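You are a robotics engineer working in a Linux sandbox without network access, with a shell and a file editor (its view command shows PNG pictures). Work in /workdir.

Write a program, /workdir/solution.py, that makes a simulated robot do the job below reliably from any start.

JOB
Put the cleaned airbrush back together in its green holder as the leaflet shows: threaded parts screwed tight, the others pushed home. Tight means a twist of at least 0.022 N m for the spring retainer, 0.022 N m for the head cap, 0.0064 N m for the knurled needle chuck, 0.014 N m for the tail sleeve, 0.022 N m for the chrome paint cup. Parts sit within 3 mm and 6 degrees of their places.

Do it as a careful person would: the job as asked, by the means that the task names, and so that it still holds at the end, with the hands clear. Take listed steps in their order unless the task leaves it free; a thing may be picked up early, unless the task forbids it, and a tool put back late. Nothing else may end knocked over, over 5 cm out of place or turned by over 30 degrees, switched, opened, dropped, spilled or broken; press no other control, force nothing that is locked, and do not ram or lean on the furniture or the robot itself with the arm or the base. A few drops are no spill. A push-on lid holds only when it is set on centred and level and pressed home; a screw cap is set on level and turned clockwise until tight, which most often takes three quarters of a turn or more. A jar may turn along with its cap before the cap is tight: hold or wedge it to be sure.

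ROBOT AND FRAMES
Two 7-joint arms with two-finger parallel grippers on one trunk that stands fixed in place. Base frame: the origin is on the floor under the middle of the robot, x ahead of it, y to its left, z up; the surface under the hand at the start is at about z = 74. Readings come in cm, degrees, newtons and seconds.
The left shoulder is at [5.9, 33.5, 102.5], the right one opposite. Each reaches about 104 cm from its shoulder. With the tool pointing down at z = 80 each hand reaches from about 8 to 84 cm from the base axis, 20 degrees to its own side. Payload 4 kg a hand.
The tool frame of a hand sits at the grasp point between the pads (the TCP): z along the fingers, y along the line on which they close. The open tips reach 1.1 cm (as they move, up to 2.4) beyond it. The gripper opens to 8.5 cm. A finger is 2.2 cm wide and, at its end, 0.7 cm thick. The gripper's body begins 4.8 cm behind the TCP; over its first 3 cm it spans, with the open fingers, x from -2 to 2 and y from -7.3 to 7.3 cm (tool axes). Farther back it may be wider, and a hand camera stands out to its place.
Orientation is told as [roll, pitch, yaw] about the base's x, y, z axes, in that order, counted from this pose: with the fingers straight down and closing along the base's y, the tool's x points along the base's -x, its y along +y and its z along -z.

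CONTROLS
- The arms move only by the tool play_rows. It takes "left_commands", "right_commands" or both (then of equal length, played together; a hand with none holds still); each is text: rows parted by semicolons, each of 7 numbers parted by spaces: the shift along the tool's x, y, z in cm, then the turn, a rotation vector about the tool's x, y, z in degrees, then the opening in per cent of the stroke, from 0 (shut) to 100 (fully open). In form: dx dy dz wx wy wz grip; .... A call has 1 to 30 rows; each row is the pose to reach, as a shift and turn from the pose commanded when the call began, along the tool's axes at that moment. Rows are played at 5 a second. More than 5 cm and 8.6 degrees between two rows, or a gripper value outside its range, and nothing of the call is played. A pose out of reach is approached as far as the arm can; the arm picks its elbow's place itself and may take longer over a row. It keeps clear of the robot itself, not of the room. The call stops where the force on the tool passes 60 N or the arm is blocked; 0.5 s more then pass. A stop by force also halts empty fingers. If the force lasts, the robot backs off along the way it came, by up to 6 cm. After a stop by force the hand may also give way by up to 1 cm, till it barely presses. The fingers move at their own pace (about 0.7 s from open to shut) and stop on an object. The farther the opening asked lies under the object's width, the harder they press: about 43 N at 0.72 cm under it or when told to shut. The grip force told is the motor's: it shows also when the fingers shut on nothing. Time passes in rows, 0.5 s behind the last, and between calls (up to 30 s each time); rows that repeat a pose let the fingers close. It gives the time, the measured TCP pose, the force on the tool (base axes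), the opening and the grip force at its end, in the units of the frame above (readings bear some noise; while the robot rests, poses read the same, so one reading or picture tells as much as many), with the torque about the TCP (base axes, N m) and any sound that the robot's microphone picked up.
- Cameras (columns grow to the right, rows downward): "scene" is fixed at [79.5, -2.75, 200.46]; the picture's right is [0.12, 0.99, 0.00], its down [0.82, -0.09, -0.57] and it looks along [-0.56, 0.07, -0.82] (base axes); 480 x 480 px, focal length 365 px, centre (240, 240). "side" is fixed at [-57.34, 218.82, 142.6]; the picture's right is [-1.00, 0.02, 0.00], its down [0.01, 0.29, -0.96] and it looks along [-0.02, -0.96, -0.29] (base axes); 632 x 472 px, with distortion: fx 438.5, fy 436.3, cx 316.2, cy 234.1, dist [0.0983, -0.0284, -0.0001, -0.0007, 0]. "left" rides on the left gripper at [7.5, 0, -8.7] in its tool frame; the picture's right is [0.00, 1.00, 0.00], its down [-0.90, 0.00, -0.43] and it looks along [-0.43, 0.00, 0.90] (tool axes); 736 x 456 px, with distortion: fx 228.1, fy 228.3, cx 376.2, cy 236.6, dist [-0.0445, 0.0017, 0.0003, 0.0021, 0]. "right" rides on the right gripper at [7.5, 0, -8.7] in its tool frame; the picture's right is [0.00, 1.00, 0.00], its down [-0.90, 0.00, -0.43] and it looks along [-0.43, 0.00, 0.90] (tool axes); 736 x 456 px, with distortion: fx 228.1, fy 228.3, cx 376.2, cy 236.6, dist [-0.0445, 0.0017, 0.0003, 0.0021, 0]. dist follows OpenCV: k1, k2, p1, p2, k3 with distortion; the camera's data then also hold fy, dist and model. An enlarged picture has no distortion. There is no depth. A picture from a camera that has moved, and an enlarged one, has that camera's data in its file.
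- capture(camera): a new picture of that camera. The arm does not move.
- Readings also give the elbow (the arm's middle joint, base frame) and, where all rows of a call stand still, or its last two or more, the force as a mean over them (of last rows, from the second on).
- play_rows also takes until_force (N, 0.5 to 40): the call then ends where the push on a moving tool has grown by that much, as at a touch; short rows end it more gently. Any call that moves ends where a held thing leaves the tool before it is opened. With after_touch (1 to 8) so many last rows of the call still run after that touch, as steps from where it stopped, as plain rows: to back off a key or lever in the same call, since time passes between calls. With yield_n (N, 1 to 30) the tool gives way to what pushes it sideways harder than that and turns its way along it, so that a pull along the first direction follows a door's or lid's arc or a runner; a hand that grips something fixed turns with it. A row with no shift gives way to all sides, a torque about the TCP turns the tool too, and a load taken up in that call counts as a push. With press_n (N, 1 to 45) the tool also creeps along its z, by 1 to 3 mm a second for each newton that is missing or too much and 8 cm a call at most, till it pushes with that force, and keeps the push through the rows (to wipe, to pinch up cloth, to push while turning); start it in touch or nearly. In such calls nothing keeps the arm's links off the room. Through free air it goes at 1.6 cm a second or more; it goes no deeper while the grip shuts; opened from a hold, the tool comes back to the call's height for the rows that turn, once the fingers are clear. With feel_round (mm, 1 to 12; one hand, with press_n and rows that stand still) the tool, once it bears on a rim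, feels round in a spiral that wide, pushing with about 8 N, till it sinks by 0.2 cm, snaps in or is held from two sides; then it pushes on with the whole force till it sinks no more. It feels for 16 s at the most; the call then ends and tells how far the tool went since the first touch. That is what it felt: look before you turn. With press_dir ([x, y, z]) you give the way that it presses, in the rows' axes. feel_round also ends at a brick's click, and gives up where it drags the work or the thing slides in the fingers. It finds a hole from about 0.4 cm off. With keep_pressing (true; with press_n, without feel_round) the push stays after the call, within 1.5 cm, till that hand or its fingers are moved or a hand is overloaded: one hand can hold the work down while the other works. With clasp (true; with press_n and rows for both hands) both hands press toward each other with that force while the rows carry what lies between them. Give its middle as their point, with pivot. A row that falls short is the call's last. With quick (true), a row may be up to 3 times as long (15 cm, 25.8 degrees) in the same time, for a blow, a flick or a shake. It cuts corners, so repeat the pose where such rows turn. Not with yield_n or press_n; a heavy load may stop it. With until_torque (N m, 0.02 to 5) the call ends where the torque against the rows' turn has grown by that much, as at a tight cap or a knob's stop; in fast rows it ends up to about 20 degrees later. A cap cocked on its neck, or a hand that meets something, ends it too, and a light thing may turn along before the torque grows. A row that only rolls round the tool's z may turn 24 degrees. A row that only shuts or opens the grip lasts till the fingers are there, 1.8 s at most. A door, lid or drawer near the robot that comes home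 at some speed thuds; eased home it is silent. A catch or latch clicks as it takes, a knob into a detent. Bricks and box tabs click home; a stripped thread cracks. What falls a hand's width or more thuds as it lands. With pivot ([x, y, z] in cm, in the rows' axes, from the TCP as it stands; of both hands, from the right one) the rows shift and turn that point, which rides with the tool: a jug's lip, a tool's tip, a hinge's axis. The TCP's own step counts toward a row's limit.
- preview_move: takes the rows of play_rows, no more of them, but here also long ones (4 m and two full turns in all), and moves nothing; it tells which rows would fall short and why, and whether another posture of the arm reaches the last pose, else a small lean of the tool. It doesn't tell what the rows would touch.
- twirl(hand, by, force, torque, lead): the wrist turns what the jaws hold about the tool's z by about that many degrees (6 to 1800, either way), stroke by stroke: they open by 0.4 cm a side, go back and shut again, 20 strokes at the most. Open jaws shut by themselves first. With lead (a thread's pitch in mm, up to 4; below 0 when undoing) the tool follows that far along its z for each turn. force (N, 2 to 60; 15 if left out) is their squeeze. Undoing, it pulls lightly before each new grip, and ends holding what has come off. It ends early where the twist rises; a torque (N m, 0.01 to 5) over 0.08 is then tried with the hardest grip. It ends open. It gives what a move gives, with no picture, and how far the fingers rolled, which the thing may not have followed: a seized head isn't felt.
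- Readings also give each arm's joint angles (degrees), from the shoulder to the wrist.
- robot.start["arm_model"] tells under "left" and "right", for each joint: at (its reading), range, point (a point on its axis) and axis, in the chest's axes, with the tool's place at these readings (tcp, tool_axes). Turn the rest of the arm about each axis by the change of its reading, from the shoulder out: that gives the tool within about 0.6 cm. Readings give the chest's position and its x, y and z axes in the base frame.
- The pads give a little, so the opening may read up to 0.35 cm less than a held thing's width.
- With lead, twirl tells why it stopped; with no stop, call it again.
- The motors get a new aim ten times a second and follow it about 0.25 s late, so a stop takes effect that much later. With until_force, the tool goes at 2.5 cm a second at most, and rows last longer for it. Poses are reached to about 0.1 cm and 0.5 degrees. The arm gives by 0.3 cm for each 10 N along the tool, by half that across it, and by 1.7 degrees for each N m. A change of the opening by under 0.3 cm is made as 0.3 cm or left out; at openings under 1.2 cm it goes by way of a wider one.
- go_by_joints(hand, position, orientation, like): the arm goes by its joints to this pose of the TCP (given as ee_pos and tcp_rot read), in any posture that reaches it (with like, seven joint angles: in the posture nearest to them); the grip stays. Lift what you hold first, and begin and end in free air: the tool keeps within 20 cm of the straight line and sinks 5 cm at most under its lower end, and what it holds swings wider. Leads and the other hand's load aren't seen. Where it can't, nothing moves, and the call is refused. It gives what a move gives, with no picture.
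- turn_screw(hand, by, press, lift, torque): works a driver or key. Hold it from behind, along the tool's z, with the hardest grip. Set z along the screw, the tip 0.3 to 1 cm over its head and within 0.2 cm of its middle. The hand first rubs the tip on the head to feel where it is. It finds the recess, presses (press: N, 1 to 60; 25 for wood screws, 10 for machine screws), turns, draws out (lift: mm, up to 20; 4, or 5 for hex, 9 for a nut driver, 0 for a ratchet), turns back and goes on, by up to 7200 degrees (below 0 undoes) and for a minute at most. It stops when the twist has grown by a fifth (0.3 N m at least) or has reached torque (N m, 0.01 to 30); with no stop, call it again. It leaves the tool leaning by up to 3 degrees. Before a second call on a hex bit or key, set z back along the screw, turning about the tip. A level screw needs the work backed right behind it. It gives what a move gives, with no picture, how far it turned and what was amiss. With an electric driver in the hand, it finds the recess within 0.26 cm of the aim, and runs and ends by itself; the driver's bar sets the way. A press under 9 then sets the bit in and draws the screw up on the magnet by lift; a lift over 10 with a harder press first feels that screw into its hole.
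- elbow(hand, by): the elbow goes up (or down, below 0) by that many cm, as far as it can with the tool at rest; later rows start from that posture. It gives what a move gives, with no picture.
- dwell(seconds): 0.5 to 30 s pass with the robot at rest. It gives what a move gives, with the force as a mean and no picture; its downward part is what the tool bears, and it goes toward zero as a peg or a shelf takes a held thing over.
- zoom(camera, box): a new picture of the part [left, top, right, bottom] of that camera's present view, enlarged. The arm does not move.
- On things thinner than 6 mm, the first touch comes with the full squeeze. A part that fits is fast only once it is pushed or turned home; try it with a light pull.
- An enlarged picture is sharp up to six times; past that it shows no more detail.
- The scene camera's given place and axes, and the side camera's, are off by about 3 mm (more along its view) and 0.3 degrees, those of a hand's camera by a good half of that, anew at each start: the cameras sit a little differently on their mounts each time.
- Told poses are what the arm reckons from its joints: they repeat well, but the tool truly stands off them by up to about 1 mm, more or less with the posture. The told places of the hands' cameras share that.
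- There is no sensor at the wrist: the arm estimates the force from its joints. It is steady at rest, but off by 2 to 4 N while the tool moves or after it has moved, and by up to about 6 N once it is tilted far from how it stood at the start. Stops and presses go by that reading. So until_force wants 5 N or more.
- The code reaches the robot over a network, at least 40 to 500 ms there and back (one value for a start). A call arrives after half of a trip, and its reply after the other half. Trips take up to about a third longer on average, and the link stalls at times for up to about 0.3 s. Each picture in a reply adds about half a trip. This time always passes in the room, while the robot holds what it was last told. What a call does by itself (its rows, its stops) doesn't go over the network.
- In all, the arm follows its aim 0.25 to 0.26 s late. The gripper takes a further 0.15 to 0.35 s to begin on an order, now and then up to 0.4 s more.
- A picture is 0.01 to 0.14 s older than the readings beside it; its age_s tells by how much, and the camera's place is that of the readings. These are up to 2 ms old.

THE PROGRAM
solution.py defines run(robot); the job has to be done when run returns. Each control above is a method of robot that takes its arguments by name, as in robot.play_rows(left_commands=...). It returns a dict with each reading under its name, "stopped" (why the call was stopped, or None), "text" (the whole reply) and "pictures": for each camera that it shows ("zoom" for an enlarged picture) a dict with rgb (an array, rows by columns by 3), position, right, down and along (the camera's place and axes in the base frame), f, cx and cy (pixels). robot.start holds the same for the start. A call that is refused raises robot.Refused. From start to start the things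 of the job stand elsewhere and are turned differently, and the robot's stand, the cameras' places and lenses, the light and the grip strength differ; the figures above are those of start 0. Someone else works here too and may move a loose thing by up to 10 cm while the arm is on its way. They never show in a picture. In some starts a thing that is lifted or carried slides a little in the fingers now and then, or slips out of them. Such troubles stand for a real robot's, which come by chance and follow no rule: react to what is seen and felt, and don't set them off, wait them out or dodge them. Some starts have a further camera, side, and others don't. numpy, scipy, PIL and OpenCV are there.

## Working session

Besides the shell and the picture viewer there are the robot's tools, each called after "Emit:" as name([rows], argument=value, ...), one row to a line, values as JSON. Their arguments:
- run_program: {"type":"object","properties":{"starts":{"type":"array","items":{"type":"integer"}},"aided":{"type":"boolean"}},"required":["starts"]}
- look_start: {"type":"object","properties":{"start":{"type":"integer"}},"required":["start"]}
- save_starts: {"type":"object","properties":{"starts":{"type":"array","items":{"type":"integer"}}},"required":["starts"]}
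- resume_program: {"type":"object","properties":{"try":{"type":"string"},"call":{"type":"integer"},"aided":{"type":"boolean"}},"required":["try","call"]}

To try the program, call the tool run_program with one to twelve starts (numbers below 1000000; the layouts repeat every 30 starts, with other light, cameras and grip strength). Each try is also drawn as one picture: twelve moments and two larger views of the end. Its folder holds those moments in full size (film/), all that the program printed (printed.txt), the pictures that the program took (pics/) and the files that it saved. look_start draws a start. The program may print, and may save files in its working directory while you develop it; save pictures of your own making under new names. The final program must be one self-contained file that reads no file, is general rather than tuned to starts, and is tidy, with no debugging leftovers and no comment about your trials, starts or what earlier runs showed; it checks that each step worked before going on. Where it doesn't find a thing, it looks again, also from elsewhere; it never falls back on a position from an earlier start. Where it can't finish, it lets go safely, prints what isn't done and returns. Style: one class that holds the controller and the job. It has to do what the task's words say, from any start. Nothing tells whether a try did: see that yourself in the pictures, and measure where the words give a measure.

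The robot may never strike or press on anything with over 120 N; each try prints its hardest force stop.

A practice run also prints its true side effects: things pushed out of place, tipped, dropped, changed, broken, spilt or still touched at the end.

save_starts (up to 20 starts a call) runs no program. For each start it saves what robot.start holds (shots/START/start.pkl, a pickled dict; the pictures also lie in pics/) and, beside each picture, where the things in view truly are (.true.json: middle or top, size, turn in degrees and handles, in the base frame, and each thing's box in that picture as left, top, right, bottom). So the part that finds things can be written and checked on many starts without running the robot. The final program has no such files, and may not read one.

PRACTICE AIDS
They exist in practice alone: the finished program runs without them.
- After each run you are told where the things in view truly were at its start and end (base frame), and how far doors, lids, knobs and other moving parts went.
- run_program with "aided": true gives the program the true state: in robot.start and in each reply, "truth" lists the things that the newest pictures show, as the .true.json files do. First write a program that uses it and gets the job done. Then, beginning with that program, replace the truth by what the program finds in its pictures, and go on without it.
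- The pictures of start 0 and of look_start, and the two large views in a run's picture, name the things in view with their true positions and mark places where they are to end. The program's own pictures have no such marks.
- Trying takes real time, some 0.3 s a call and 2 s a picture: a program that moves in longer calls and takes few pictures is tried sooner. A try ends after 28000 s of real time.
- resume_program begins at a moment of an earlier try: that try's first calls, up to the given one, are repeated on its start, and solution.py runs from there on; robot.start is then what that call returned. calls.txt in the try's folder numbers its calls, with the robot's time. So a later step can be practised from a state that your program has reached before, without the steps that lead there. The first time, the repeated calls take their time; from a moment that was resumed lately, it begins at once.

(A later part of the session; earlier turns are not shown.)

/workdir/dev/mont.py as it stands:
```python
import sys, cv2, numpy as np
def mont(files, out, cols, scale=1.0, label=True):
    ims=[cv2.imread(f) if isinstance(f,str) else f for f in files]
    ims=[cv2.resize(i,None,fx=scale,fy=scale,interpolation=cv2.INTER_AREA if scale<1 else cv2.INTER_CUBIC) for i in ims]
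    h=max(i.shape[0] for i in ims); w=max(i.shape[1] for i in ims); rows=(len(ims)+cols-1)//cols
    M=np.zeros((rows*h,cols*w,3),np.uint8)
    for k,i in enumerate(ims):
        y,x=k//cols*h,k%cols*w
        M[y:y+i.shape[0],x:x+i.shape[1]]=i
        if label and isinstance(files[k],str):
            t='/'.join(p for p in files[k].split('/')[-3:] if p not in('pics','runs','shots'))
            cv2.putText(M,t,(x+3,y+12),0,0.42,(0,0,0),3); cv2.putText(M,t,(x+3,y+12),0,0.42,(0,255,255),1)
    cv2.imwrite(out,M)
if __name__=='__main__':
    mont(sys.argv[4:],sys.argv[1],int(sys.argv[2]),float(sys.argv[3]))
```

```bash
cd /workdir; ls runs | tail -30; for s in 1 5 7 13 16 18; do echo "== $s"; grep -n "TROUBLE\|STEP\|done" runs/056_start$s/log.txt | head -20; done; ls runs/056_start1; cat dev/dbg.py
```

```text
054_start13
054_start16
054_start18
054_start3
054_start4
054_start5
055_start0
055_start1
055_start10
055_start12
055_start13
055_start16
055_start18
055_start2
055_start3
055_start4
055_start5
055_start7
056_start0
056_start1
056_start10
056_start12
056_start13
056_start16
056_start18
056_start2
056_start3
056_start4
056_start5
056_start7
== 1
227:    #362 TROUBLE the tube isn't on the barrel ['measure_short']
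252:        #383 TROUBLE no hand can move the tube ['put_elsewhere', 'carry', 'give_up_place']
284:          #411 TROUBLE the tube is not where it was ['locate', 'give_up_place']
335:      #475 TROUBLE the fingers meet 0.00 cm on the needle, not 0.14 ['squeeze']
358:        #494 TROUBLE no hand can move the needle ['put_elsewhere', 'carry', 'give_up_place']
389:        #512 TROUBLE no hand can move the needle ['put_elsewhere', 'carry', 'give_up_place']
422:    #544 TROUBLE the chuck has left the fingers ['travel', 'travel', 'hop', 'check_hold']
441:        #558 TROUBLE no hand can move the chuck ['put_elsewhere', 'carry', 'give_up_place']
464:        #568 TROUBLE no hand can move the chuck ['put_elsewhere', 'carry', 'give_up_place']
== 5
116:      #213 TROUBLE the seat of the retainer doesn't show ['sight']
140:      #247 TROUBLE the seat of the retainer doesn't show ['sight']
164:      #281 TROUBLE the seat of the retainer doesn't show ['sight']
199:      #345 TROUBLE the seat of the tail doesn't show ['sight']
223:      #380 TROUBLE the seat of the tail doesn't show ['sight']
247:      #414 TROUBLE the seat of the tail doesn't show ['sight']
== 7
61:    #114 TROUBLE the barrel doesn't go into the holder ['seat_barrel']
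162:    #244 TROUBLE the nozzle isn't on the barrel ['measure_short']
246:    #381 TROUBLE the cap isn't on the barrel ['measure_short']
287:          #437 TROUBLE the cap is not where it was ['locate', 'give_up_place']
302:          #456 TROUBLE the cap is not where it was ['locate', 'give_up_place']
== 13
151:    #240 TROUBLE the nozzle isn't on the barrel ['measure_short']
172:  #265 TROUBLE the tube has left the fingers ['rise', 'move', 'play', 'check_hold']
199:        #284 TROUBLE no hand can move the tube ['put_elsewhere', 'carry', 'give_up_place']
226:        #298 TROUBLE no hand can move the tube ['put_elsewhere', 'carry', 'give_up_place']
278:      #363 TROUBLE the fingers meet 0.00 cm on the needle, not 0.14 ['squeeze']
297:        #378 TROUBLE no hand can move the needle ['put_elsewhere', 'carry', 'give_up_place']
318:        #386 TROUBLE no hand can move the needle ['put_elsewhere', 'carry', 'give_up_place']
400:    #514 TROUBLE the chuck isn't on the barrel ['measure_short']
417:        #528 TROUBLE no hand can move the chuck ['put_elsewhere', 'carry', 'give_up_place']
446:        #544 TROUBLE no hand can move the chuck ['put_elsewhere', 'carry', 'give_up_place']
== 16
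168:    #274 TROUBLE the retainer isn't on the barrel ['measure_short']
196:          #307 TROUBLE the retainer is not where it was ['locate', 'give_up_place']
228:          #338 TROUBLE the retainer is not where it was ['locate', 'give_up_place']
314:      #475 TROUBLE the fingers meet 0.00 cm on the tail, not 1.32 ['squeeze']
353:      #541 TROUBLE the holder is not where it was ['locate', 'give_up_place']
378:    #576 TROUBLE not to be found: holder ['find']
== 18
36:        #55 TROUBLE the lid is not where it was ['locate', 'give_up_place']
173:    #276 TROUBLE the nozzle isn't on the barrel ['measure_short']
240:          #371 TROUBLE the needle is not where it was ['locate', 'give_up_place']
261:        #385 TROUBLE no hand can move the needle ['put_elsewhere', 'carry', 'give_up_place']
286:        #397 TROUBLE no hand can move the needle ['put_elsewhere', 'carry', 'give_up_place']
calls.txt
film
film.png
fit1.pkz
fit10.pkz
fit11.pkz
fit12.pkz
fit13.pkz
fit14.pkz
fit15.pkz
fit16.pkz
fit17.pkz
fit18.pkz
fit19.pkz
fit2.pkz
fit20.pkz
fit21.pkz
fit22.pkz
fit23.pkz
fit24.pkz
fit25.pkz
fit26.pkz
fit27.pkz
fit28.pkz
fit29.pkz
fit3.pkz
fit30.pkz
fit31.pkz
fit32.pkz
fit33.pkz
fit34.pkz
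fit35.pkz
fit36.pkz
fit37.pkz
fit38.pkz
fit39.pkz
fit4.pkz
fit40.pkz
fit41.pkz
fit42.pkz
fit43.pkz
fit44.pkz
fit45.pkz
fit46.pkz
fit47.pkz
fit48.pkz
fit49.pkz
fit5.pkz
fit50.pkz
fit51.pkz
fit52.pkz
fit53.pkz
fit54.pkz
fit55.pkz
fit6.pkz
fit7.pkz
fit8.pkz
fit9.pkz
log.txt
o0.pkl
o0.png
o1.pkl
o1.png
o2.pkl
o2.png
o3.pkl
o3.png
o4.pkl
o4.png
o5.pkl
o5.png
pics
printed.txt
solution.py
state_101.pkl
state_164.pkl
state_18.pkl
state_189.pkl
state_208.pkl
state_222.pkl
state_235.pkl
state_263.pkl
state_274.pkl
state_303.pkl
state_317.pkl
state_329.pkl
state_353.pkl
state_367.pkl
state_383.pkl
state_402.pkl
state_413.pkl
state_429.pkl
state_44.pkl
state_443.pkl
state_455.pkl
state_469.pkl
state_471.pkl
state_480.pkl
state_494.pkl
state_512.pkl
state_529.pkl
state_543.pkl
state_550.pkl
state_558.pkl
state_568.pkl
state_68.pkl
w0.pkl
w0.png
w1.pkl
w1.png
w2.pkl
w2.png
w3.pkl
w3.png
w4.pkl
w4.png
w5.pkl
w5.png

import pickle, sys, types, time, base64, zlib, traceback, os
np.set_printoptions(precision=2, suppress=True, linewidth=200)
L, R = HANDS; LIMIT = 4700
KEY = dict(holder='airbrush holder', barrel='barrel', cup='chrome', lid='cup lid', trigger='trigger', tube='needle tube', spring='return spring', retainer='retainer', nozzle='nozzle', cap='head cap', needle='long needle', chuck='chuck', tail='tail sleeve')
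STATE = ('aim', 'opening', 'mount', 'snapped', 'board', 'table_edge', 'loose', 'refuted', 'holding', 'steadying', 'barrel', 'short', 'done')
class Dev(AirbrushJob):
    ncall = 0; nfit = 0; depth = 0; KEEP = True
    def __init__(s, robot):
        if 'arm_model' not in robot.start: robot.start['arm_model'] = ARM_MODEL
        robot.start.setdefault('pictures', {})
        for h in HANDS:
            if h not in robot.start['pictures']:
                robot.start['pictures'][h] = dict(LENS, rgb=np.zeros((456, 736, 3), np.uint8))
        s.truth = {}; s.t0 = time.time(); s.log = open('log.txt', 'w') if hasattr(robot, 'play_rows') else sys.stdout
        super().__init__(robot)
    def p(s, *a): print('  ' * s.depth + '#%d' % s.ncall, *a, file=s.log, flush=True)
    def call(s, control, **kw):
        if time.time() - s.t0 > LIMIT: raise SystemError('time is up')
        try: r = super().call(control, **kw)
        except s.robot.Refused as e: s.p('REFUSED', control, e, kw if control == 'go_by_joints' else ''); raise
        finally: s.ncall += 1
        for t in r.get('truth', []): s.truth[t['name']] = t
        if control not in ('zoom', 'capture'):
            out = [l for l in r['text'].split('\n') if l and not l.startswith(('t:', 'left_', 'right_', 'chest', 'left joints allow', 'right joints allow', 'stops so far', 'hardest press', 'head pan')) and 'as was asked' not in l and l not in ('fingers rolled: 80.0', 'strokes: 1')]
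            if out: s.p('>>', ' | '.join(out)[:300])
        return r
    def say(s, h, tag='', q=False):
        N = s.now; s.p(tag, h[0], N[h + '_ee_pos'], 'F', np.round(s.force(h), 1), 'w', N[h + '_width'], round(N[h + '_finger_force']), *([N[h + '_tcp_rot'], np.round(N[h + '_joint angles'])] if q else []))
    def shot(s, h, P, times=6, name=None):
        v = s.look(h, P, times)
        if name:
            cv2.imwrite(name + '.png', v['rgb'][:, :, ::-1]); pickle.dump((v, dict(s.truth), {k: s.pose(k) for k in HANDS}), open(name + '.pkl', 'wb'))
        return v
    def true(s, name):
        t = [t for k, t in s.truth.items() if KEY[name] in k]
        return t and 'true %s y%.0f t%.0f' % (t[0]['centre'], t[0]['yaw'], t[0]['tilt']) or ''
    def mid(s, name, pose):
        o = skin(MODELS[name]); a, x = pose
        return '%s t%.1f h%.1f' % (a + x @ (o.min(0) + o.max(0)) / 2, angle_between(x[:, 2], Z), heading(x[:, 2] if name in PARTS else x[:, 1]))
    def fit(s, views, model, at, axes, *a, **k):
        t = time.process_time(); r = super().fit(views, model, at, axes, *a, **k); who = sys._getframe(1).f_code.co_name
        if who not in ('recognise', 'overview', 'reconcile') and s.log is not sys.stdout:
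            s.nfit += 1; s.p('fit%d' % s.nfit, who, 's%.2f' % r[2], 'by', r[0] - at, Rotation.from_matrix(r[1] @ axes.T).as_rotvec(degrees=True).round(1), '%.1fs' % (time.process_time() - t))
            if s.KEEP:
                V = [dict(v, edges={}, rgb=cv2.imencode('.jpg', v['rgb'], [1, 97])[1]) for v in views]
                open(f'fit{s.nfit}.pkz', 'wb').write(zlib.compress(pickle.dumps((V, model, at, axes, a, k, r)), 1))
        return r
    def checkpoint(s, tag):
        pickle.dump({k: getattr(s, k) for k in STATE if hasattr(s, k)} | dict(ncall=s.ncall), open(f'state_{s.ncall}.pkl', 'wb')); s.p('== state', tag, 'real %.0f cpu %.0f sim %.0f' % (time.time() - s.t0, time.process_time(), s.now['t']), s.now['left_elbow'], s.now['right_elbow'])
    def restore(s):
        if 'SAVED' in globals(): s.__dict__.update(pickle.loads(zlib.decompress(base64.b64decode(SAVED))))
        return 'SAVED' in globals()
def traced(name, after=None, point=False):
    def f(s, *a, **k):
        if point: s.checkpoint(name)
        s.p(name, *[x for x in a if isinstance(x, (str, int, float))]); s.depth += 1
        try:
            r = getattr(AirbrushJob, name)(s, *a, **k)
            if after: after(s, r, *a)
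            return r
        except Trouble as t:
            if not hasattr(t, 'told'):
                t.told = 1; s.p('TROUBLE', t, [f.name for f in traceback.extract_tb(t.__traceback__) if f.name != 'f'][-4:])
                for h in HANDS: s.say(h, '', 1)
            raise
        finally: s.depth -= 1
    if hasattr(AirbrushJob, name): setattr(Dev, name, f)
traced('recognise', lambda s, r, *a: s.p('->', r[0], 's%.2f' % r[2], s.mid(r[0], r[1]), s.true(r[0])))
traced('locate', lambda s, r, n, *a: s.p('->', s.mid(n, s.loose[n]), s.true(n)))
traced('squeeze', lambda s, r, h, *a: s.say(h, '->', 1))
traced('measure_held', lambda s, r, h, *a: s.p('-> in hand', s.holding[h][1][0], s.holding[h][1][1][:, 2], s.mid(s.held(h), s.held_pose(h)), s.true(s.held(h))))
traced('creep', lambda s, r, h, n, g, l, f: s.p('-> push %.1f short %.2f' % (r, s.held_short(h, n)), s.pose(h)[0], 'dF', (s.force(h) - f).round(1), 'w', s.width(h)))
traced('measure_short', lambda s, r, h, n: s.p('-> short %.2f' % s.short[n], s.mid(n, s.seat_pose(n, s.short[n])), s.true(n), 'barrel', s.barrel[0], s.true('barrel')))
for n in ('find', 'put_elsewhere', 'move_holder', 'seat_barrel', 'fit_part', 'hand_over', 'line_up', 'enter', 'push_home', 'screw_tight', 'grip_again', 'steady_barrel', 'watch'): traced(n, point=True)
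for n in ('take', 'pick_up', 'sight', 'slide_in', 'grasp', 'put_down', 'recover', 'set_up', 'get_ready'): traced(n)
```

```bash
cd /workdir; cat dev/e3.py; cat dev/e1.py; cat dev/mk.sh; cat dev/off.py
```

```text
FRONT = ['nozzle', 'cap', 'cup', 'lid']; NEEDLE = ['nozzle', 'tube', 'needle', 'chuck']; TAIL = ['retainer', 'tail']
ATTEMPTS = 2; LIMIT = 3100
PLANS = {43.33: (['nozzle', 'cup', 'lid'], 'step'), 46.8: (['nozzle', 'cup', 'lid'], 'feel'), 45.37: (['nozzle', 'cup', 'lid'], 'spin'), 52.03: (['nozzle', 'cup', 'lid'], 'yield'),
 45.32: (['nozzle', 'cap'], 'step'), 37.63: (['nozzle', 'cap'], 'feel'), 52.21: (NEEDLE, 'spin'),
 48.04: (NEEDLE, 'feel'), 47.8: (NEEDLE, 'step'), 53.15: (TAIL, ''), 44.22: (TAIL, ''), 44.6: (NEEDLE, 'step')}
def work_exp(s, hand, name, free):
    if name != 'nozzle' or getattr(s, 'mapped', 0): return work0(s, hand, name, free)
    s.mapped = 1; out = s.seat_pose(name)[1][:, 2]; side = np.cross(out, Z); count = [0]
    def tell(tag):
        d = s.held_pose(hand)[0] - s.seat_pose(name)[0]; f = s.force(hand) - free
        s.p('EXP', MODE, tag, 'at %.3f %.3f short %.2f F %.1f lat %.1f %.1f w %.2f' % (d @ side, d[2], d @ out, f @ out, f @ side, f[2], s.width(hand)), s.pose(OTHER[hand])[0], s.snapped, s.true('nozzle'))
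        P = s.seat_pose(name, 0.6)[0]; s.shot(OTHER[hand], P, 6, 'w%d' % count[0]); s.shot(hand, P, 6, 'o%d' % count[0]); count[0] += 1
    tell('before'); a, ax = s.aim[hand]; now = s.held_short(hand, name)
    if MODE == 'feel':
        s.move(hand, rest=3, press_n=12, feel_round=2); tell('felt')
    elif MODE == 'spin':
        rolls = [8, 16, 24, 30, 24, 16, 8, 0, -8, -16, -24, -30, -24, -16, -8, 0] * 2
        s.play(hand, [(a - out * (now - 0.25) * (k + 1) / 32, ax @ turn(Z, r)) for k, r in enumerate(rolls)]); s.move(hand, rest=3); tell('spun')
    elif MODE == 'yield':
        s.move(hand, rest=14, press_n=7, yield_n=2); s.move(hand, rest=3); tell('yielded')
    for limit in (3, 6, 10, 14, 18, 22):
        if s.snapped: break
        if (s.force(hand) - free) @ out < limit: s.creep(hand, name, -0.1 - 0.02 * limit, limit, free); tell(limit)
    s.short[name] = s.held_short(hand, name)
work0 = Dev.work_in; Dev.work_in = work_exp
def run(robot):
    global MODE, ATTEMPTS
    j = Dev(robot); j.restore()
    plan, MODE = PLANS[round(robot.start['left_ee_pos'][0], 2)]
    try:
        ATTEMPTS = 4; j.attempt(j.get_ready); j.attempt(j.set_up)
        for name in plan:
            ATTEMPTS = 1 if name == 'nozzle' else 3
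            try: j.attempt(j.set_up, lambda: j.fit_part(name)); j.done.append(name)
            except Trouble:
                if name not in j.short: j.loose[name] = j.on_board(10, 70), UPRIGHT
        j.recover(False)
    except BaseException as e:
        j.p(repr(e) if isinstance(e, SystemError) else traceback.format_exc())
    print('done', j.done); j.checkpoint('end')
def run(robot):
    j = Dev(robot); j.restore()
    try: j.work()
    except BaseException:
        j.p(traceback.format_exc()); print(traceback.format_exc()[-400:])
    j.checkpoint('end')
#!/bin/bash
# usage: mk.sh main.py [state.pkl]
cd /workdir; cat src/[0-8]*.py dev/consts.py dev/dbg.py "$1" > solution.py
if [ -n "$2" ]; then python3 -c "
import zlib,base64,sys;print('SAVED = %r' % base64.b64encode(zlib.compress(open('$2','rb').read())).decode())" >> solution.py; fi
python3 -m py_compile solution.py; python3 -m pyflakes solution.py 2>/dev/null | head
import glob, os, sys
os.chdir('/workdir'); sys.path.insert(0, 'dev')
exec(''.join(open(f).read() for f in sorted(glob.glob('src/[0-8]*.py')) + ['dev/consts.py', 'dev/dbg.py']))
from mont import mont
J = Dev(types.SimpleNamespace(start=pickle.load(open('shots/0/start.pkl', 'rb'))))
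def load(f):
    v, T, P = pickle.load(open(f + '.pkl', 'rb'))
    if 'place' not in v: v = J.as_view('left', v); T = {t['name']: t for t in T}
    return v, T, P
def ray(v, px): return unit(v['axes'] @ np.r_[(np.array(px, float) - v['centre']) / v['focal'], 1])
def circles(v, base, axis, prof, scale=2, box=None, col=(0, 0, 255)):
    im = cv2.resize(v['rgb'][:, :, ::-1], None, fx=scale, fy=scale, interpolation=cv2.INTER_CUBIC); A = frame(axis, [0.3, 0.5, 0.81])
    t = np.radians(np.arange(0, 360, 10))
    for h, r in prof:
        for p in J.project(v, np.array(base) + A[:, 2] * h + r * (np.outer(np.cos(t), A[:, 0]) + np.outer(np.sin(t), A[:, 1]))):
            cv2.circle(im, tuple(int(round((x + .5) * scale - .5)) for x in p), 1, col, -1)
    return im if box is None else im[box[1] * scale:box[3] * scale, box[0] * scale:box[2] * scale]
def rect(v, base, axis, h0, h1, r=1.0, ppc=200, grid=0.5):
    """picture laid on the plane through the axis that faces the camera; axis runs to the right"""
    axis = unit(axis); base = np.array(base, float); side = unit(np.cross(axis, v['place'] - base))
    hs = np.arange(h0, h1, 1 / ppc); rs = np.arange(-r, r, 1 / ppc)
    P = base + hs[None, :, None] * axis + rs[:, None, None] * side
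    im = cv2.remap(v['rgb'][:, :, ::-1], J.project(v, P).astype(np.float32), None, cv2.INTER_CUBIC)
    for h in np.arange(np.ceil(h0 / .1) * .1, h1, .1):
        big = abs(h / grid - round(h / grid)) < 1e-3; x = int((h - h0) * ppc)
        cv2.line(im, (x, 0), (x, 14 if big else 6), (0, 255, 255)); cv2.line(im, (x, len(rs)), (x, len(rs) - (14 if big else 6)), (0, 255, 255))
        if big:
            cv2.putText(im, '%.1f' % h, (x - 10, 26), 0, .4, (0, 255, 255))
            for q in np.arange(-np.floor(r / .1) * .1, r, .1): cv2.circle(im, (x, int((q + r) * ppc)), 2 if abs(q / .5 - round(q / .5)) < 1e-3 else 1, (0, 0, 255), -1)
    return im
def overlay(v, model, scale=2, around=None, size=(360, 360), pixels=5):
    im = cv2.resize(v['rgb'][:, :, ::-1], None, fx=scale, fy=scale, interpolation=cv2.INTER_CUBIC)
    pts, ang = J.drawing(v, model + v.get('hiding', []), pixels); sp = (J.project(v, pts) + .5) * scale - .5
    for p in sp: cv2.circle(im, tuple(int(round(x)) for x in p), 1, (0, 0, 255), -1)
    c = (sp.min(0) + sp.max(0)) / 2 if around is None else (J.project(v, around) + .5) * scale
    return cv2.getRectSubPix(im, size, tuple(map(float, c))) if size else im
def tru(T, name): return [t for n, t in T.items() if name in n][0]
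def loadfit(run, n):
    V, model, at, axes, a, k, r = pickle.loads(zlib.decompress(open(f'runs/{run}/fit{n}.pkz', 'rb').read()))
    return [dict(v, rgb=cv2.imdecode(v['rgb'], 1)) for v in V], model, at, axes, a, k, r
def show(V, model, at, axes, size=380):
    out = []
    for v in V:
        pts, _ = J.drawing(v, placed(model, at, axes), 6); sp = J.project(v, pts if len(pts) else at[None]); span = max(np.ptp(sp, axis=0).max() * 1.3, 130); sc = size / span; c = (sp.min(0) + sp.max(0)) / 2
        M = np.array([[sc, 0, size / 2 - c[0] * sc], [0, sc, size / 2 - c[1] * sc]]); im = cv2.warpAffine(v['rgb'][:, :, ::-1], M, (size, size), flags=cv2.INTER_CUBIC if sc > 1 else cv2.INTER_AREA)
        for p in J.project(v, J.drawing(v, placed(model, at, axes), 7 / sc)[0]): cv2.circle(im, tuple(int(round(x)) for x in M @ [*p, 1]), 1, (0, 0, 255), -1)
        out.append(im)
    return out
```

```bash
cd /workdir; sed -n 60,260p runs/056_start1/log.txt | cut -c1-210
```

```text
          #110 -> [41.93  2.   78.53] t0.0 h14.9 true [41.8, 2.0, 78.5] y-165 t0
        #114 locate holder
          #114 fit8 locate s0.69 by [-0.01 -0.01  0.  ] [0. 0. 0.] 0.5s
          #114 -> [41.92  2.   78.53] t0.0 h14.9 true [41.8, 2.0, 78.5] y-165 t0
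        #120 squeeze left holder 2.0
          #121 -> l [42.19, 2.03, 81.15] F [-0.2 -1.1  0.2] w 1.84 49 [0.3, -0.3, 14.6] [ 68.  45.  43. 100. 142. -51. -23.]
      #121 put_down left -14.867628132445333
    #130 grasp left barrel
      #139 locate barrel
        #139 fit9 locate s0.55 by [-0.22  0.   -0.11] [-0.  -0.   0.2] 0.8s
        #139 -> [31.12  3.83 75.44] t90.0 h88.6 true [30.7, 3.5, 75.5] y-1 t89
      #143 locate barrel
        #143 fit10 locate s0.58 by [ 0.04 -0.01 -0.03] [0. 0. 0.] 0.1s
        #143 -> [31.16  3.82 75.41] t90.0 h88.6 true [30.7, 3.5, 75.5] y-1 t89
      #149 squeeze left barrel 7.6
        #150 -> l [32.22, 3.8, 76.66] F [-1.1 -3.4  2.5] w 7.6 48 [0.1, 35.3, -1.6] [ 45.  55.  19.  89. 148. -75.  -9.]
    #157 locate holder
      #157 fit11 locate s0.64 by [-0.07  0.29  0.05] [-0.  -0.   0.3] 2.1s
      #157 -> [46.85  3.76 78.59] t0.0 h0.3 true [46.9, 3.5, 78.5] y180 t0
    #157 fit12 agreeing s0.54 by [-0.  0. -0.] [0. 0. 0.] 0.3s
    #157 fit13 agreeing s0.74 by [0. 0. 0.] [0. 0. 0.] 0.2s
    #157 measure_held left
      #157 fit14 measure_held s0.52 by [ 0.36 -0.   -0.44] [-0.  -5.5 -0. ] 0.7s
      #157 fit15 measure_held s0.50 by [ 0.36  0.   -0.44] [-0. -6.  0.] 1.2s
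      #157 -> in hand [-0.35 -0.81  0.58] [-0.76  0.01 -0.65] [47.73  3.93 84.96] t5.4 h0.0 true [47.4, 3.5, 84.7] y91 t90
    #164 fit16 agreeing s0.62 by [ 0.02 -0.02  0.07] [0. 0. 0.] 0.2s
    #164 fit17 agreeing s0.73 by [-0.  0. -0.] [0. 0. 0.] 0.2s
    #164 fit18 seat_barrel s0.38 by [-0.04  0.23 -0.1 ] [ 0.1 -0.6  0. ] 1.3s
  #164 == state move_holder real 485 cpu 39 sim 329 [34.41, 32.49, 133.59] [8.7, -17.11, 141.38]
  #164 move_holder
    #167 grasp right holder
      #175 locate holder
        #175 fit19 locate s0.65 by [ 0.04 -0.29  0.33] [-0. -0.  0.] 3.5s
        #175 -> [46.89  3.48 78.92] t0.0 h0.3 true [46.9, 3.5, 78.5] y180 t0
      #179 locate holder
        #179 fit20 locate s0.59 by [0.02 0.01 0.  ] [0. 0. 0.] 0.6s
        #179 -> [46.91  3.49 78.92] t0.0 h0.3 true [46.9, 3.5, 78.5] y180 t0
      #180 squeeze right holder 2.0
        #181 -> r [47.2, 3.48, 81.52] F [-0.4  0.7  2.6] w 1.84 49 [0.0, 0.0, 0.1] [ 65.  52.  44.  83. 141. -61. -13.]
    #181 put_down right 84.46699229594816
#189 set_up
  #189 == state move_holder real 554 cpu 43 sim 383 [19.28, 20.99, 140.58] [10.32, -7.2, 135.39]
  #189 move_holder
#189 == state fit_part real 554 cpu 43 sim 383 [19.28, 20.99, 140.58] [10.32, -7.2, 135.39]
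#189 fit_part nozzle
  #189 take nozzle
    #189 pick_up nozzle
      #191 grasp left nozzle
        #199 locate nozzle
          #199 fit21 locate s0.79 by [ 0.07  0.02 -0.03] [0. 0. 0.] 0.4s
          #199 -> [34.32 15.2  77.22] t0.0 h0.0 true [34.3, 15.2, 77.3] y-91 t0
        #203 locate nozzle
          #203 fit22 locate s0.85 by [-0.01 -0.   -0.  ] [0. 0. 0.] 0.1s
          #203 -> [34.32 15.2  77.22] t0.0 h0.0 true [34.3, 15.2, 77.3] y-91 t0
        #204 squeeze left nozzle 0.74
          #205 -> l [34.31, 15.16, 79.28] F [-1.1  0.6  2.1] w 0.72 48 [-0.1, -0.1, -15.1] [ 65.  36.  46. 128. 133. -35.  32.]
  #208 == state steady_barrel real 597 cpu 44 sim 418 [16.0, 18.4, 140.7] [14.31, -17.41, 140.7]
  #208 steady_barrel right
    #216 locate holder
      #216 fit23 locate s0.56 by [0.02 0.01 0.41] [-0.  0. -0.] 2.7s
      #216 -> [28.58 12.84 78.95] t0.0 h84.7 true [28.6, 12.8, 78.5] y-96 t0
    #220 locate holder
      #220 fit24 locate s0.57 by [-0.01  0.03  0.  ] [0. 0. 0.] 0.4s
      #220 -> [28.57 12.87 78.95] t0.0 h84.7 true [28.6, 12.8, 78.5] y-96 t0
    #221 squeeze right barrel 1.3
      #222 -> r [28.63, 13.38, 84.31] F [-0.6  0.2  0.8] w 1.27 48 [0.0, 0.0, -95.3] [  89.   45.   43.   90.  146.  -59. -132.]
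  #222 == state line_up real 647 cpu 47 sim 448 [16.0, 18.4, 140.7] [7.4, -2.8, 131.8]
  #222 line_up left nozzle
    #224 REFUSED go_by_joints it found no way there; nothing moved {'hand': 'left', 'position': [29.722738884707855, 25.381250171628476, 93.00174532570762], 'orientation': [-0.0999999999999238, 89.9, 84.7000000
    #228 sight left nozzle
      #234 fit25 sight s0.57 by [-0.07 -0.12 -0.48] [0. 0. 0.] 0.6s
      #235 fit26 agreeing s0.46 by [ 0.05 -0.07  0.02] [0. 0. 0.] 0.2s
    #235 measure_held left
      #235 fit27 measure_held s0.89 by [ 0.04  0.07 -0.2 ] [0.  2.5 0. ] 0.4s
      #235 fit28 measure_held s0.86 by [ 0.04  0.08 -0.2 ] [0.  1.4 0. ] 0.6s
      #235 -> in hand [0.05 0.07 2.76] [-0.04 -0.   -1.  ] [29.25 20.56 82.35] t92.1 h83.1 true [29.3, 20.5, 82.5] y-5 t90
  #235 == state enter real 763 cpu 49 sim 465 [31.79, 65.0, 111.4] [7.4, -2.8, 131.8]
  #235 enter left nozzle
    #242 EXP feel before at -0.012 0.003 short 0.93 F 0.0 lat 0.0 0.0 w 0.72 [28.63 13.38 84.31] False true [29.1, 18.5, 82.0] y-5 t87
    #245 >> the left tool went since the first touch: [-0.22, -0.43, 0.11]
    #245 EXP feel felt at -0.218 0.116 short 0.11 F 7.0 lat -0.8 0.6 w 0.68 [28.48 13.15 84.44] False true [28.9, 17.8, 82.1] y-5 t95
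    #247 creep left nozzle -0.30000000000000004 10
      #249 -> push 13.3 short 0.03 [28.95 19.58 82.19] dF [ 2.2 13.1  0.4] w 0.68
    #249 EXP feel 10 at -0.236 0.118 short 0.03 F 13.3 lat 1.0 0.4 w 0.68 [28.43 13.1  84.43] False true [28.8, 17.7, 82.1] y-5 t95
    #251 creep left nozzle -0.38 14
      #253 -> push 15.7 short -0.02 [28.94 19.53 82.18] dF [ 2.3 15.5  0.9] w 0.68
    #253 EXP feel 14 at -0.236 0.108 short -0.02 F 15.7 lat 0.9 0.9 w 0.68 [28.41 13.05 84.41] False true [28.8, 17.6, 82.1] y-5 t95
    #255 creep left nozzle -0.45999999999999996 18
      #257 -> push 18.3 short -0.08 [28.92 19.47 82.17] dF [ 2.6 18.1  1.6] w 0.68
    #257 EXP feel 18 at -0.246 0.098 short -0.08 F 18.3 lat 0.9 1.6 w 0.68 [28.4  12.99 84.41] False true [28.8, 17.6, 82.1] y-5 t95
    #259 creep left nozzle -0.54 22
      #260 >> heard: snap
      #261 -> push 22.2 short -0.37 [28.86 19.19 82.2 ] dF [ 2.  22.1  3.3] w 0.68
    #261 EXP feel 22 at -0.279 0.128 short -0.37 F 22.2 lat -0.0 3.3 w 0.68 [28.38 12.93 84.41] True true [28.8, 17.3, 82.1] y-5 t95
  #263 == state push_home real 1022 cpu 49 sim 510 [36.69, 59.68, 113.3] [7.3, -2.89, 131.91]
  #263 push_home left nozzle 18
    #263 creep left nozzle -0.28 9
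      #263 -> push 22.2 short -0.37 [28.86 19.19 82.2 ] dF [ 2.  22.1  3.3] w 0.68
  #266 measure_short left nozzle
    #266 sight left nozzle
      #272 fit29 sight s0.50 by [-0.01 -0.21  0.05] [0. 0. 0.] 0.9s
      #273 fit30 agreeing s0.45 by [ 0.08 -0.07  0.02] [0. 0. 0.] 0.2s
    #273 fit31 measure_short s0.59 by [-0.06 -0.35 -0.  ] [0. 0. 0.] 0.2s
    #273 -> short 0.05 [28.95 17.52 82.03] t90.0 h84.7 true [29.0, 17.5, 82.0] y-5 t91 barrel [28.49 12.54 82.03] true [28.6, 13.0, 80.6] y-6 t90
#274 set_up
  #274 == state move_holder real 1095 cpu 51 sim 522 [35.11, 61.49, 113.0] [7.41, -2.8, 131.7]
  #274 move_holder
#274 == state fit_part real 1095 cpu 51 sim 522 [35.11, 61.49, 113.0] [7.41, -2.8, 131.7]
#274 fit_part tube
  #274 take tube
    #274 pick_up tube
      #279 grasp right tube
        #290 locate tube
          #290 fit32 locate s0.71 by [-0.02 -0.03  0.35] [0. 0. 0.] 0.3s
          #290 -> [37.25 -7.91 77.45] t0.0 h0.0 true [37.2, -7.9, 77.1] y-91 t0
        #294 locate tube
          #294 fit33 locate s0.69 by [-0.01 -0.03  0.  ] [0. 0. 0.] 0.1s
          #294 -> [37.24 -7.94 77.45] t0.0 h0.0 true [37.2, -7.9, 77.1] y-91 t0
        #300 squeeze right tube 0.46
          #301 -> r [37.22, -7.94, 80.84] F [-0.6  0.7  0.5] w 0.48 46 [0.0, 0.0, -119.7] [  69.   38.   44.  115.  140.  -43. -120.]
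  #303 == state steady_barrel real 1200 cpu 52 sim 569 [19.42, 21.0, 140.5] [10.53, -14.61, 140.1]
  #303 steady_barrel left
    #311 locate holder
      #311 fit34 locate s0.55 by [ 0.02 -0.26 -0.4 ] [ 0.  -0.   0.2] 3.6s
      #311 -> [28.59 12.61 78.54] t0.0 h84.9 true [28.6, 12.6, 78.5] y-95 t0
    #315 locate holder
      #315 fit35 locate s0.57 by [-0.   -0.03 -0.  ] [0. 0. 0.] 0.6s
      #315 -> [28.59 12.58 78.54] t0.0 h84.9 true [28.6, 12.6, 78.5] y-95 t0
    #316 squeeze left barrel 1.3
      #317 -> l [28.64, 13.11, 83.88] F [-1.2 -0.2 -0.1] w 1.27 49 [0.0, -0.1, 84.7] [ 87.  30.  62. 131. 138. -42. -79.]
  #317 == state line_up real 1252 cpu 56 sim 600 [8.1, 11.51, 138.61] [10.53, -14.61, 140.1]
  #317 line_up right tube
    #322 sight right tube
      #328 fit36 sight s0.47 by [ 0.2  -0.43  0.21] [0. 0. 0.] 0.8s
      #329 fit37 agreeing s0.59 by [-0.    0.18  0.07] [0. 0. 0.] 0.3s
    #329 measure_held right
      #329 fit38 measure_held s0.16 by [-0.42 -0.03 -0.1 ] [ 0.  -4.6  0. ] 0.8s
      #329 fit39 measure_held s0.32 by [-0.59  0.11 -0.78] [-0. -7.  0.] 1.9s
      #329 -> in hand [-0.58  0.11  4.81] [ 0.12  0.   -0.99] [27.76  4.67 81.72] t84.7 h269.1 true [27.5, 5.6, 81.4] y-68 t69
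  #329 == state enter real 1373 cpu 60 sim 620 [8.09, 11.7, 138.7] [47.89, -36.9, 101.59]
  #329 enter right tube
    #331 slide_in right tube 0.8781715731180564
      #331 creep right tube 0.8781715731180564 5
        #336 -> push 5.4 short 2.22 [28.08  4.72 82.54] dF [-0.7 -5.3  0.7] w 0.43
      #337 creep right tube 0.8781715731180564 7.5
        #338 -> push 7.9 short 2.13 [28.09  4.81 82.57] dF [-0.  -8.   0.9] w 0.43
      #339 creep right tube 0.8781715731180564 7.5
        #340 -> push 8.9 short 2.02 [28.11  4.92 82.6 ] dF [-0.5 -8.9  1. ] w 0.43
      #341 creep right tube 0.8781715731180564 7.5
        #342 -> push 8.1 short 1.87 [28.11  5.07 82.63] dF [-0.8 -8.  -0.5] w 0.43
      #343 creep right tube 0.8781715731180564 7.5
        #345 -> push 7.6 short 1.74 [28.12  5.2  82.67] dF [-0.8 -7.5  0.5] w 0.43
      #346 creep right tube 0.8781715731180564 7.5
        #347 -> push 7.6 short 1.55 [28.14  5.39 82.74] dF [ 0.3 -7.6  3.2] w 0.43
      #348 creep right tube 0.8781715731180564 7.5
        #350 -> push 7.8 short 1.19 [28.11  5.76 82.64] dF [-0.5 -7.8  2.5] w 0.43
      #351 creep right tube 0.8781715731180564 7.5
        #353 -> push 4.7 short 0.90 [28.16  6.04 82.6 ] dF [ 1.3 -4.8  0.5] w 0.43
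  #353 == state push_home real 1740 cpu 60 sim 683 [8.12, 11.48, 138.59] [48.0, -31.22, 101.79]
  #353 push_home right tube 18
    #353 creep right tube 0.8781715731180564 12
      #353 -> push 4.7 short 0.90 [28.16  6.04 82.6 ] dF [ 1.3 -4.8  0.5] w 0.43
  #355 measure_short right tube
    #355 sight right tube
      #361 fit40 sight s0.52 by [-0.28  0.25 -0.13] [0. 0. 0.] 0.8s
      #362 fit41 agreeing s0.65 by [0.01 0.09 0.03] [0. 0. 0.] 0.3s
    #362 fit42 measure_short s0.06 by [-0.07 -0.71  0.23] [0. 0. 0.] 0.3s
    #362 TROUBLE the tube isn't on the barrel ['measure_short']
    #362  l [28.59, 13.11, 83.86] F [-1.2  2.6 -1. ] w 1.27 49 [0.1, -0.2, 84.9] [ 87.  30.  62. 131. 138. -42. -80.]
    #362  r [27.91, 2.84, 82.22] F [ 2.1 -0.3  2.2] w 1.6 0 [-89.9, 60.0, 174.7] [ -3.  91. -16. 137.  76. -80.  20.]
#362 recover
#367 set_up
  #367 == state find real 1830 cpu 62 sim 704 [3.4, 19.68, 142.31] [43.41, -40.99, 120.1]
  #367 find tube
    #373 recognise right
      #375 -> tube s0.50 [29.81  6.79 75.25] t96.4 h357.8 true [28.1, 6.2, 76.2] y20 t120
    #375 recognise right
      #377 -> tube s0.22 [35.03 -9.71 77.1 ] t4.0 h28.1 true [28.1, 6.2, 76.2] y20 t120
    #377 recognise right
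      #379 -> tube s0.39 [29.84  6.05 76.71] t107.2 h4.0 true [28.1, 6.2, 76.2] y20 t120
    #379 recognise right
      #381 -> tube s0.52 [ 31.09 -14.84  77.1 ] t2.3 h43.7 true [28.1, 6.2, 76.2] y20 t120
    #381 recognise left
      #383 -> tube s0.61 [32.95 16.09 75.25] t90.8 h264.5 true [28.1, 6.2, 76.2] y20 t120
  #383 == state move_holder real 1857 cpu 67 sim 719 [9.39, 17.38, 141.38] [8.9, -18.38, 141.9]
  #383 move_holder
#383 == state fit_part real 1857 cpu 67 sim 719 [9.39, 17.38, 141.38] [8.9, -18.38, 141.9]
#383 fit_part tube
  #383 take tube
    #383 pick_up tube
      #383 == state put_elsewhere real 1857 cpu 67 sim 719 [9.39, 17.38, 141.38] [8.9, -18.38, 141.9]
      #383 put_elsewhere tube
        #383 TROUBLE no hand can move the tube ['put_elsewhere', 'carry', 'give_up_place']
        #383  l [40.39, 20.58, 105.87] F [-0.3  0.  -1.1] w 2.35 0 [0.0, -0.1, -0.1] [ 82.  21.  86.  97. 158. -82.   7.]
        #383  r [39.6, -13.41, 105.88] F [-1.7  2.2  0.1] w 1.6 0 [0.0, -0.1, -0.1] [ 82.  20.  72.  93. 161. -81.  -8.]
#383 recover
#383 set_up
  #383 == state find real 1857 cpu 67 sim 719 [9.39, 17.38, 141.38] [8.9, -18.38, 141.9]
  #383 find tube
    #386 recognise right
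      #388 -> tube s0.50 [29.78  6.8  75.25] t95.6 h356.8 true [28.1, 6.2, 76.2] y20 t120
```

```bash
cd /workdir; head -c 1500 runs/056_start1/calls.txt; echo; cat runs/056_start1/printed.txt | head -30; ls runs/056_start1/film runs/056_start1/pics | head -60; cat dev/sm.py dev/full.py
```

```text
1 16.7 s go_by_joints
2 32.5 s go_by_joints
3 36.1 s go_by_joints
4 46.2 s go_by_joints
5 49.8 s go_by_joints
6 53.4 s go_by_joints
7 63.3 s go_by_joints
8 66.9 s go_by_joints
9 67.9 s go_by_joints
10 69.0 s go_by_joints
11 69.2 s capture
12 69.4 s capture
13 71.6 s go_by_joints
14 73.6 s play_rows
15 73.8 s zoom
16 77.1 s go_by_joints
17 79.2 s play_rows
18 79.3 s zoom
19 81.8 s go_by_joints
20 83.7 s go_by_joints
21 83.9 s zoom
22 84.1 s zoom
23 85.6 s zoom
24 85.8 s zoom
25 89.4 s zoom
26 89.6 s zoom
27 91.6 s zoom
28 91.9 s zoom
29 94.1 s zoom
30 94.3 s zoom
31 96.7 s zoom
32 96.9 s zoom
33 99.8 s zoom
34 100.0 s zoom
35 101.4 s zoom
36 101.7 s zoom
37 103.1 s zoom
38 103.3 s zoom
39 104.8 s zoom
40 105.0 s zoom
41 106.5 s zoom
42 106.7 s zoom
43 108.5 s zoom
44 108.8 s zoom
45 113.5 s go_by_joints
46 116.5 s go_by_joints
47 118.4 s play_rows
48 119.8 s play_rows
49 121.9 s play_rows
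50 122.1 s zoom
51 125.2 s play_rows
52 125.4 s zoom
53 127.2 s play_rows
54 129.4 s play_rows
55 131.7 s play_rows
56 132.9 s play_rows
57 134.2 s play_rows
58 134.4 s zoom
59 135.9 s play_rows
60 137.6 s play_rows
61 141.7 s play_rows
62 143.8 s play_rows
63 144.7 s play_rows
64 147.7 s play_rows
65 150.0 s play_rows
66 152.5 s play_rows
67 154.3 s play_rows
68 156.2 s play_rows
69 158.8 s play_rows
70 163.6 s go_by_joints
71 165.8 s play_rows
72 167.1 s play_rows
73 169.1 s play_rows
74 169.3 s zoom
75 172.4 s play_rows
76 172.6 s zoom
77 174.3 s play_rows
78 177.3 s play_rows
79 179.1 s p
Trouble: the tube isn't on the barrel.
Trouble: no hand can move the tube.
Trouble: the tube is not where it was.
Trouble: the fingers meet 0.00 cm on the needle, not 0.14.
Trouble: no hand can move the needle.
Trouble: no hand can move the needle.
Trouble: the chuck has left the fingers.
Trouble: no hand can move the chuck.
Trouble: no hand can move the chuck.
done ['nozzle']
runs/056_start1/film:
00_0s.png
01_69s.png
02_97s.png
03_142s.png
04_179s.png
05_251s.png
06_312s.png
07_433s.png
08_551s.png
09_759s.png
10_889s.png
11_1017s.png

runs/056_start1/pics:
000_left.json
000_left.png
000_right.json
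000_right.png
000_scene.json
000_scene.png
000_side.json
000_side.png
017_left.json
017_left.png
018_right.json
018_right.png
021_zoom.json
021_zoom.png
025_zoom.json
025_zoom.png
029_zoom.json
029_zoom.png
030_zoom.json
030_zoom.png
031_zoom.json
031_zoom.png
032_zoom.json
032_zoom.png
033_zoom.json
033_zoom.png
035_zoom.json
035_zoom.png
036_zoom.json
036_zoom.png
037_zoom.json
037_zoom.png
038_zoom.json
038_zoom.png
039_zoom.json
039_zoom.png
040_zoom.json
040_zoom.png
042_zoom.json
042_zoom.png
043_zoom.json
043_zoom.png
044_zoom.json
044_zoom.png
045_zoom.json
exec(open('/workdir/dev/off.py').read())
ims = []
for x in sys.argv[1:]:
    run, n = x.split(':')
    V, model, at, axes, a, k, r = loadfit(run + '/../' + run + '/../' + run if 0 else run, n) if 0 else (lambda t: ([dict(v, rgb=cv2.imdecode(v['rgb'], 1)) for v in t[0]], *t[1:]))(pickle.loads(zlib.decompress(open(f'runs/{run}/fit{n}.pkz', 'rb').read())))
    for im in show(V, model, *r[:2]): cv2.putText(im, f'{run[4:]} {n} s{r[2]:.2f}', (4, 14), 0, .5, (0, 255, 255)); ims.append(im)
mont(ims, 'v/a.png', min(4, len(ims)))
exec(open('/workdir/dev/off.py').read())
ims = []
for x in sys.argv[1:]:
    run, n = x.split(':'); V, model, at, axes, a, k, r = loadfit(run, n)
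    for v in V:
        im = v['rgb'][:, :, ::-1].copy()
        for p in J.project(v, J.drawing(v, placed(model, *r[:2]), 12)[0]): cv2.circle(im, tuple(int(round(x)) for x in p), 1, (0, 0, 255), -1)
        im = cv2.resize(im, (520, int(520 * im.shape[0] / im.shape[1])), interpolation=cv2.INTER_AREA); cv2.putText(im, f'{run[4:]} {n} s{r[2]:.2f}', (4, 14), 0, .5, (0, 255, 255)); ims.append(im)
mont(ims, 'v/a.png', 3)
```

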